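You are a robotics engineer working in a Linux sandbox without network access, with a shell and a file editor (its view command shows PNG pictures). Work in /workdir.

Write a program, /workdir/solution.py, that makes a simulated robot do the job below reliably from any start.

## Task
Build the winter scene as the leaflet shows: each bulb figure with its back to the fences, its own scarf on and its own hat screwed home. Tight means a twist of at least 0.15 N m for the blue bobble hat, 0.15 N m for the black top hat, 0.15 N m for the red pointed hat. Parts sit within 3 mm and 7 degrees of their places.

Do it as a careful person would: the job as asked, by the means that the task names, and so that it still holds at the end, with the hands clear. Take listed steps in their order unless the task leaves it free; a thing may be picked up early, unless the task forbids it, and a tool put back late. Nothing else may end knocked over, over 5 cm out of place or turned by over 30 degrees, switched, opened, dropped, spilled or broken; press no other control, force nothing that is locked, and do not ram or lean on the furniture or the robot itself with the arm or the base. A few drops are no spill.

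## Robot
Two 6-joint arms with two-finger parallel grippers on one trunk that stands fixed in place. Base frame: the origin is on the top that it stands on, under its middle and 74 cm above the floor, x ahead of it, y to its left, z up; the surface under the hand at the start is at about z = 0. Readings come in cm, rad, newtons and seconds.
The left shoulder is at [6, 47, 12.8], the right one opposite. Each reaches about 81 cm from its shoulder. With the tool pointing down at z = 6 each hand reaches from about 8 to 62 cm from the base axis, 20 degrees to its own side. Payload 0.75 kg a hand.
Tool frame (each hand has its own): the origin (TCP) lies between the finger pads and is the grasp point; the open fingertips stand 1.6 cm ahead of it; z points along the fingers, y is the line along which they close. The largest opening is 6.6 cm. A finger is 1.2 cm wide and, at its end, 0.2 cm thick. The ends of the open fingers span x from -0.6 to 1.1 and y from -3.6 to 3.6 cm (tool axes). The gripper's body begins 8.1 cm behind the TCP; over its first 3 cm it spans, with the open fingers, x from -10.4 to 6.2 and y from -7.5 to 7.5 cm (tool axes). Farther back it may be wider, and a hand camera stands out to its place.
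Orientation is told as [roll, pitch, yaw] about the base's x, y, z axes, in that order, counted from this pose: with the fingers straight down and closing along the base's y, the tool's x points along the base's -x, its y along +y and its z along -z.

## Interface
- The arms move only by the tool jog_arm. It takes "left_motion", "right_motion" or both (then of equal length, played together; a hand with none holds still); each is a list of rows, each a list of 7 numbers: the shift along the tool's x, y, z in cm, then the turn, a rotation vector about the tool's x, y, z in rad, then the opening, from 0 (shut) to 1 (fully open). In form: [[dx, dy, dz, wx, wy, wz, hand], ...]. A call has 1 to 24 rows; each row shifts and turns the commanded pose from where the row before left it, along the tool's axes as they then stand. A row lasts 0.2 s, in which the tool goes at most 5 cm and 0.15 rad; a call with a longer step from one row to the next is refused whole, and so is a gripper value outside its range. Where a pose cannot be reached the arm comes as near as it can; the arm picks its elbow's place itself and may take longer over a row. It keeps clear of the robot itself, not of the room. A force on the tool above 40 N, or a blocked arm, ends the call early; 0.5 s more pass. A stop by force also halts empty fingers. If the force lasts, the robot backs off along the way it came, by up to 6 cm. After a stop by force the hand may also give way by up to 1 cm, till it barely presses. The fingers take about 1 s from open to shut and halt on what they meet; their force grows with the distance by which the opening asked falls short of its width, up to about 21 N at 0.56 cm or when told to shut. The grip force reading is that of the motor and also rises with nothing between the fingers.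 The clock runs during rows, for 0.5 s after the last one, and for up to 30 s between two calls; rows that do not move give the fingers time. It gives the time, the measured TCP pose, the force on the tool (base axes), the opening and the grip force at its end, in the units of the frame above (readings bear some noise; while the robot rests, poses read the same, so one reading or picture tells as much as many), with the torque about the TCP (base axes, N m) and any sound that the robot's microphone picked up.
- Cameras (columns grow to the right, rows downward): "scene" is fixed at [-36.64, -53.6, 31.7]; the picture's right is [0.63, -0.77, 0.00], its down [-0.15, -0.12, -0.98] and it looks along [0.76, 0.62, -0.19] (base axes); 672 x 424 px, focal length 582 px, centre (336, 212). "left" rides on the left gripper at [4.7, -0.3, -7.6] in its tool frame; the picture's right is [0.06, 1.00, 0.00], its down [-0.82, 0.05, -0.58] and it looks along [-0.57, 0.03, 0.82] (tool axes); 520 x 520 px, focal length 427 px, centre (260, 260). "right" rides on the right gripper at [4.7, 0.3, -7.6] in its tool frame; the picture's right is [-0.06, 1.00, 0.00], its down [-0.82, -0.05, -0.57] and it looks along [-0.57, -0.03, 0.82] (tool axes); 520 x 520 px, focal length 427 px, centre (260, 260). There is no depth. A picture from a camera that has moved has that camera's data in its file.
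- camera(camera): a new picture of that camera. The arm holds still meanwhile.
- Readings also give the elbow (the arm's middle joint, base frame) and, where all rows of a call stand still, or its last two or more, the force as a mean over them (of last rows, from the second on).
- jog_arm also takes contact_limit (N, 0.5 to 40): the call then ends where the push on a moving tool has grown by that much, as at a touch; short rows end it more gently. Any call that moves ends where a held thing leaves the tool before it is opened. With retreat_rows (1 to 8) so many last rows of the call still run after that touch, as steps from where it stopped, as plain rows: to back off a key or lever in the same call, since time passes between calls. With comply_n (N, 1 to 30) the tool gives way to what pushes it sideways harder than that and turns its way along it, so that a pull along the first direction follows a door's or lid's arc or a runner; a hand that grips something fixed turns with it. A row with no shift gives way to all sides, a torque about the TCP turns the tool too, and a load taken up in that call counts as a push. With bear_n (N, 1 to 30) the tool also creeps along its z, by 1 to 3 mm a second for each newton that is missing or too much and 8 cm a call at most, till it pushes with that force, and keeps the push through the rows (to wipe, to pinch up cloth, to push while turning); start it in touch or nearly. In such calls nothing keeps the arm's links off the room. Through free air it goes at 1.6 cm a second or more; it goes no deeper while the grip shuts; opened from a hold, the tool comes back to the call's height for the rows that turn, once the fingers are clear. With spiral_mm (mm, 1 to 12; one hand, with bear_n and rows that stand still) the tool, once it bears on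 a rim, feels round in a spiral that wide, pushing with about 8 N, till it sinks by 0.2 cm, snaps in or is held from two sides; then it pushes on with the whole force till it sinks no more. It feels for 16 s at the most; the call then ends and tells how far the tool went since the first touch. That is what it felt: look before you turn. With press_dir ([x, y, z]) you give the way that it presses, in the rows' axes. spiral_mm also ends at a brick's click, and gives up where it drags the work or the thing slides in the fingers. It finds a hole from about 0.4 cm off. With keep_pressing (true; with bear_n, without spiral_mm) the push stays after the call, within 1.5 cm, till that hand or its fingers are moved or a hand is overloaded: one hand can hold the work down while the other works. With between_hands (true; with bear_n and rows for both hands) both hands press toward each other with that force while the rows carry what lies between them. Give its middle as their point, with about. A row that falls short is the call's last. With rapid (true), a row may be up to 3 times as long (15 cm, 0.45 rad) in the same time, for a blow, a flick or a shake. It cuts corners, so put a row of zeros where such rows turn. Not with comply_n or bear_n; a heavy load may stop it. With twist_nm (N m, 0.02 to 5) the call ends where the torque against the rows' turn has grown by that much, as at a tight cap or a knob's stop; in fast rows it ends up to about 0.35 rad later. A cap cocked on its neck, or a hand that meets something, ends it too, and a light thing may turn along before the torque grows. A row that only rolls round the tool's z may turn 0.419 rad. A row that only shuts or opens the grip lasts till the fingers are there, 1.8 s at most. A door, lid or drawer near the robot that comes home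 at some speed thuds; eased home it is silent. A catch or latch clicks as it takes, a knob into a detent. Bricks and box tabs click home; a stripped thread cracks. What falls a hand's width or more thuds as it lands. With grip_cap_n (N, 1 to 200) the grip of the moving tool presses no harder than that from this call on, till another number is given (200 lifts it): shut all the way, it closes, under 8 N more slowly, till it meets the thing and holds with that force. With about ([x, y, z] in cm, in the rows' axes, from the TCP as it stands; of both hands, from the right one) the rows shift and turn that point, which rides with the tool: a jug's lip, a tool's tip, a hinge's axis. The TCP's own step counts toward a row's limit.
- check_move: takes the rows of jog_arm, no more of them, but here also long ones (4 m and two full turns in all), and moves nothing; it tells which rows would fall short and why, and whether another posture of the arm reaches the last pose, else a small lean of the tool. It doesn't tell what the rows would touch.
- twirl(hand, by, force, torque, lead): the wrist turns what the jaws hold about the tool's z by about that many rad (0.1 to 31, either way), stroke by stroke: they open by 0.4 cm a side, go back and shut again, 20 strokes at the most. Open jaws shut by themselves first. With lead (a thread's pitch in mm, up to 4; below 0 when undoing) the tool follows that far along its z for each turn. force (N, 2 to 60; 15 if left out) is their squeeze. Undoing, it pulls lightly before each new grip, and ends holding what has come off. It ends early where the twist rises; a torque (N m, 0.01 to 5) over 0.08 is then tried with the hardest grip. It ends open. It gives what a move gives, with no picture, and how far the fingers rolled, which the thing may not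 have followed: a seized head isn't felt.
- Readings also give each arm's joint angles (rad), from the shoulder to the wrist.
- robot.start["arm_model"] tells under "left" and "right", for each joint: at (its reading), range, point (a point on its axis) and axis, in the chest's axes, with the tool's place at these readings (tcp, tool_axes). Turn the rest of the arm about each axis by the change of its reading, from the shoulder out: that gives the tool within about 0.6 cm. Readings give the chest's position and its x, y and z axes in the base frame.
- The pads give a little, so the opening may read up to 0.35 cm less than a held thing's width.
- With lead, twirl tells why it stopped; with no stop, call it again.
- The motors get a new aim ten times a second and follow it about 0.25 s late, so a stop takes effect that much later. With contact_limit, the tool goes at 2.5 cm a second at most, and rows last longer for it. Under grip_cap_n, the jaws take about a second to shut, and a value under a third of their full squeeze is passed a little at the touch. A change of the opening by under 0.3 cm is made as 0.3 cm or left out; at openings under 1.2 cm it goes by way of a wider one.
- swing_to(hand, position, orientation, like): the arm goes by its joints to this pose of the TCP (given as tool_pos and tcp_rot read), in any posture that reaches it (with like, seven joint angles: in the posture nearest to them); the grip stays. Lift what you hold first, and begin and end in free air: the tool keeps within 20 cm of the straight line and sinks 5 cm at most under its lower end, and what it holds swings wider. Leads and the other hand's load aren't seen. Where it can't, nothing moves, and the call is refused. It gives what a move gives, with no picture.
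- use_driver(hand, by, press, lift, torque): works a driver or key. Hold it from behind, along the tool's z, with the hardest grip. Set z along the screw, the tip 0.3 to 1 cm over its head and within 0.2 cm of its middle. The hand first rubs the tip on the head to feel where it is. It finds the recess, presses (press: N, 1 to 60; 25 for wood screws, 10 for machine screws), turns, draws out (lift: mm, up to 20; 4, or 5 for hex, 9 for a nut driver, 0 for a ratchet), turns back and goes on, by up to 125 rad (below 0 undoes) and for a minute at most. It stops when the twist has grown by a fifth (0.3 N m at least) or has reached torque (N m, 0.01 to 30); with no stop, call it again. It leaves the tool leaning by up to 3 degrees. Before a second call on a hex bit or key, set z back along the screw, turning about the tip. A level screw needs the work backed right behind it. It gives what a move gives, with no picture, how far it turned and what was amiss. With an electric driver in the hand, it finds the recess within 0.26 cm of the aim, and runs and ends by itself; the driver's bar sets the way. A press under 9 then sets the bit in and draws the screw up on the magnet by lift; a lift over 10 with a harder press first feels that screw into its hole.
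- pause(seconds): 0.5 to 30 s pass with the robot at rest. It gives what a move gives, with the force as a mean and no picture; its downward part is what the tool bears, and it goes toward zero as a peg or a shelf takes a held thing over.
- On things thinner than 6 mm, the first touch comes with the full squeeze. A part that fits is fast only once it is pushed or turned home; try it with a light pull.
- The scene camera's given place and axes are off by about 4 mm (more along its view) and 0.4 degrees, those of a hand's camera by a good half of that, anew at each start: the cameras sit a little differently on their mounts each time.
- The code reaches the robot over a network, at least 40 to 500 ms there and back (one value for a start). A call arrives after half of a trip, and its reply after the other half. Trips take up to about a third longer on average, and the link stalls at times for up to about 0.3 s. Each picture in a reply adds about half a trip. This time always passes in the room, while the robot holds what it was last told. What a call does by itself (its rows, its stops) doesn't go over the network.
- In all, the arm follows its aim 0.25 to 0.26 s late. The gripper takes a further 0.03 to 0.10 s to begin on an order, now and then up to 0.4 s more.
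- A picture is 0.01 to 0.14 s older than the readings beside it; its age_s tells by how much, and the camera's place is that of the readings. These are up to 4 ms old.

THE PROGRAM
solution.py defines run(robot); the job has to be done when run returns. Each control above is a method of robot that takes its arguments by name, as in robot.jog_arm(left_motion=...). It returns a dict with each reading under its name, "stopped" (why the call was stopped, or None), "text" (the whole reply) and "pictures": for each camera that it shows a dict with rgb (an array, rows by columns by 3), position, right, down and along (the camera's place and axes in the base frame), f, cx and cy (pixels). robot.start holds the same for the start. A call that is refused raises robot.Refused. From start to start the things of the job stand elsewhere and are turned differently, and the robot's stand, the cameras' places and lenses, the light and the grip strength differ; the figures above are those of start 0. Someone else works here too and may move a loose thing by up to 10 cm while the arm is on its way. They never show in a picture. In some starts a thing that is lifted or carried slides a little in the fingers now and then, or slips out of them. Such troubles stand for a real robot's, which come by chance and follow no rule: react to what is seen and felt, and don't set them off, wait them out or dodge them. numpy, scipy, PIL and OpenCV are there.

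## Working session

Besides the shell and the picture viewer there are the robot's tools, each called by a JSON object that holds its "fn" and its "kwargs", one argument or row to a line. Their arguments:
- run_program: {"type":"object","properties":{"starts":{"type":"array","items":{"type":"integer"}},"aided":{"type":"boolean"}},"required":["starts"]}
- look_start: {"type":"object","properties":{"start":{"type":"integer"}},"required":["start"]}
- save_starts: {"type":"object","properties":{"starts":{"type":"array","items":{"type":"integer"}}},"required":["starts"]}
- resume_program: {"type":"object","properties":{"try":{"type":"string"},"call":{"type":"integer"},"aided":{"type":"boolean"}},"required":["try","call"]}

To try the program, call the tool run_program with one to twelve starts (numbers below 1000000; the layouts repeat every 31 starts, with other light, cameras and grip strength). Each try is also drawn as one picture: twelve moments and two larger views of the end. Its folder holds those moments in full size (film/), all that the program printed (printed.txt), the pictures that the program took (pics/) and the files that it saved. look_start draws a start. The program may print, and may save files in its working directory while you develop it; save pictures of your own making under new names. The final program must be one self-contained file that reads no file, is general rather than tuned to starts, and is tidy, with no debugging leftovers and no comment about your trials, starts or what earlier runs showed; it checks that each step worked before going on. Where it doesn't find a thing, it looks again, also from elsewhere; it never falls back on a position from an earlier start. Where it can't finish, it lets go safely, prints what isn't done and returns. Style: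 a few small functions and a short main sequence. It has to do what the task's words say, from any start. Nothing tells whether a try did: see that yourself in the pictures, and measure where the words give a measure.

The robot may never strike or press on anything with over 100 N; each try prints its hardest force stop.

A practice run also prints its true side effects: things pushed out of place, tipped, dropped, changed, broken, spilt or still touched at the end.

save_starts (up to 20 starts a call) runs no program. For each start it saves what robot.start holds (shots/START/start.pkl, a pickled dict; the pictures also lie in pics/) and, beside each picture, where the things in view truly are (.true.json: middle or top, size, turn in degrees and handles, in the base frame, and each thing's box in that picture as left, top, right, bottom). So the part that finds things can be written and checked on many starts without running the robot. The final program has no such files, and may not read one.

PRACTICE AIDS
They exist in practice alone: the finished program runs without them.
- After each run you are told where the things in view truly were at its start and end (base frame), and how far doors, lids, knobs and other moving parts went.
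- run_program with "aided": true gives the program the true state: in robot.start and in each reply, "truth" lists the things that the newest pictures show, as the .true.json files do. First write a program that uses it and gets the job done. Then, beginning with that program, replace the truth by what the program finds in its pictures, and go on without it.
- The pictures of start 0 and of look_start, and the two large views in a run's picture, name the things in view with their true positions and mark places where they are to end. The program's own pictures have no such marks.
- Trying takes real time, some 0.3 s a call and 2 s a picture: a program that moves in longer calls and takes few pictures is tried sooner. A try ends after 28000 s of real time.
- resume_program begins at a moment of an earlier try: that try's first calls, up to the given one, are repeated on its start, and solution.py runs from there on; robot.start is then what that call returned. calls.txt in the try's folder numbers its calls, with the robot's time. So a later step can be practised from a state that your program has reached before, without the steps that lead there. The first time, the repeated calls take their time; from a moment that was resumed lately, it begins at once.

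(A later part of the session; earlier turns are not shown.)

View /workdir/v/end.png

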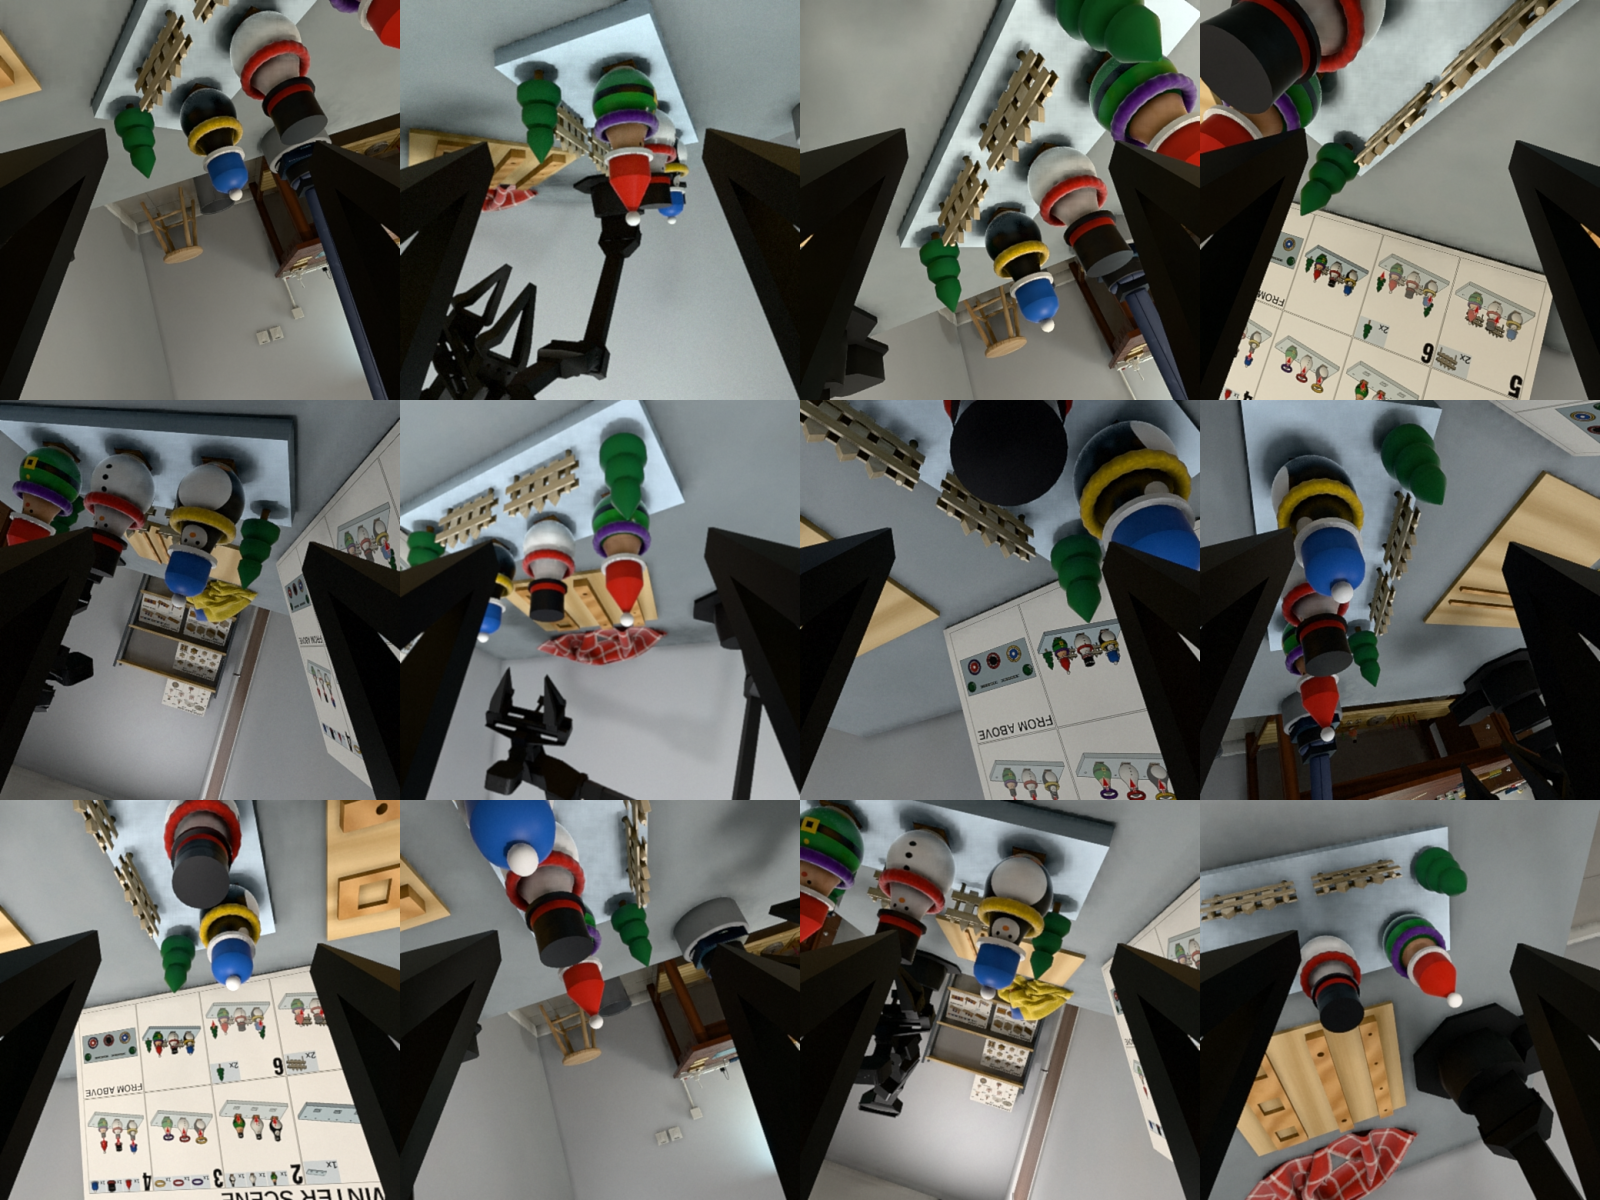

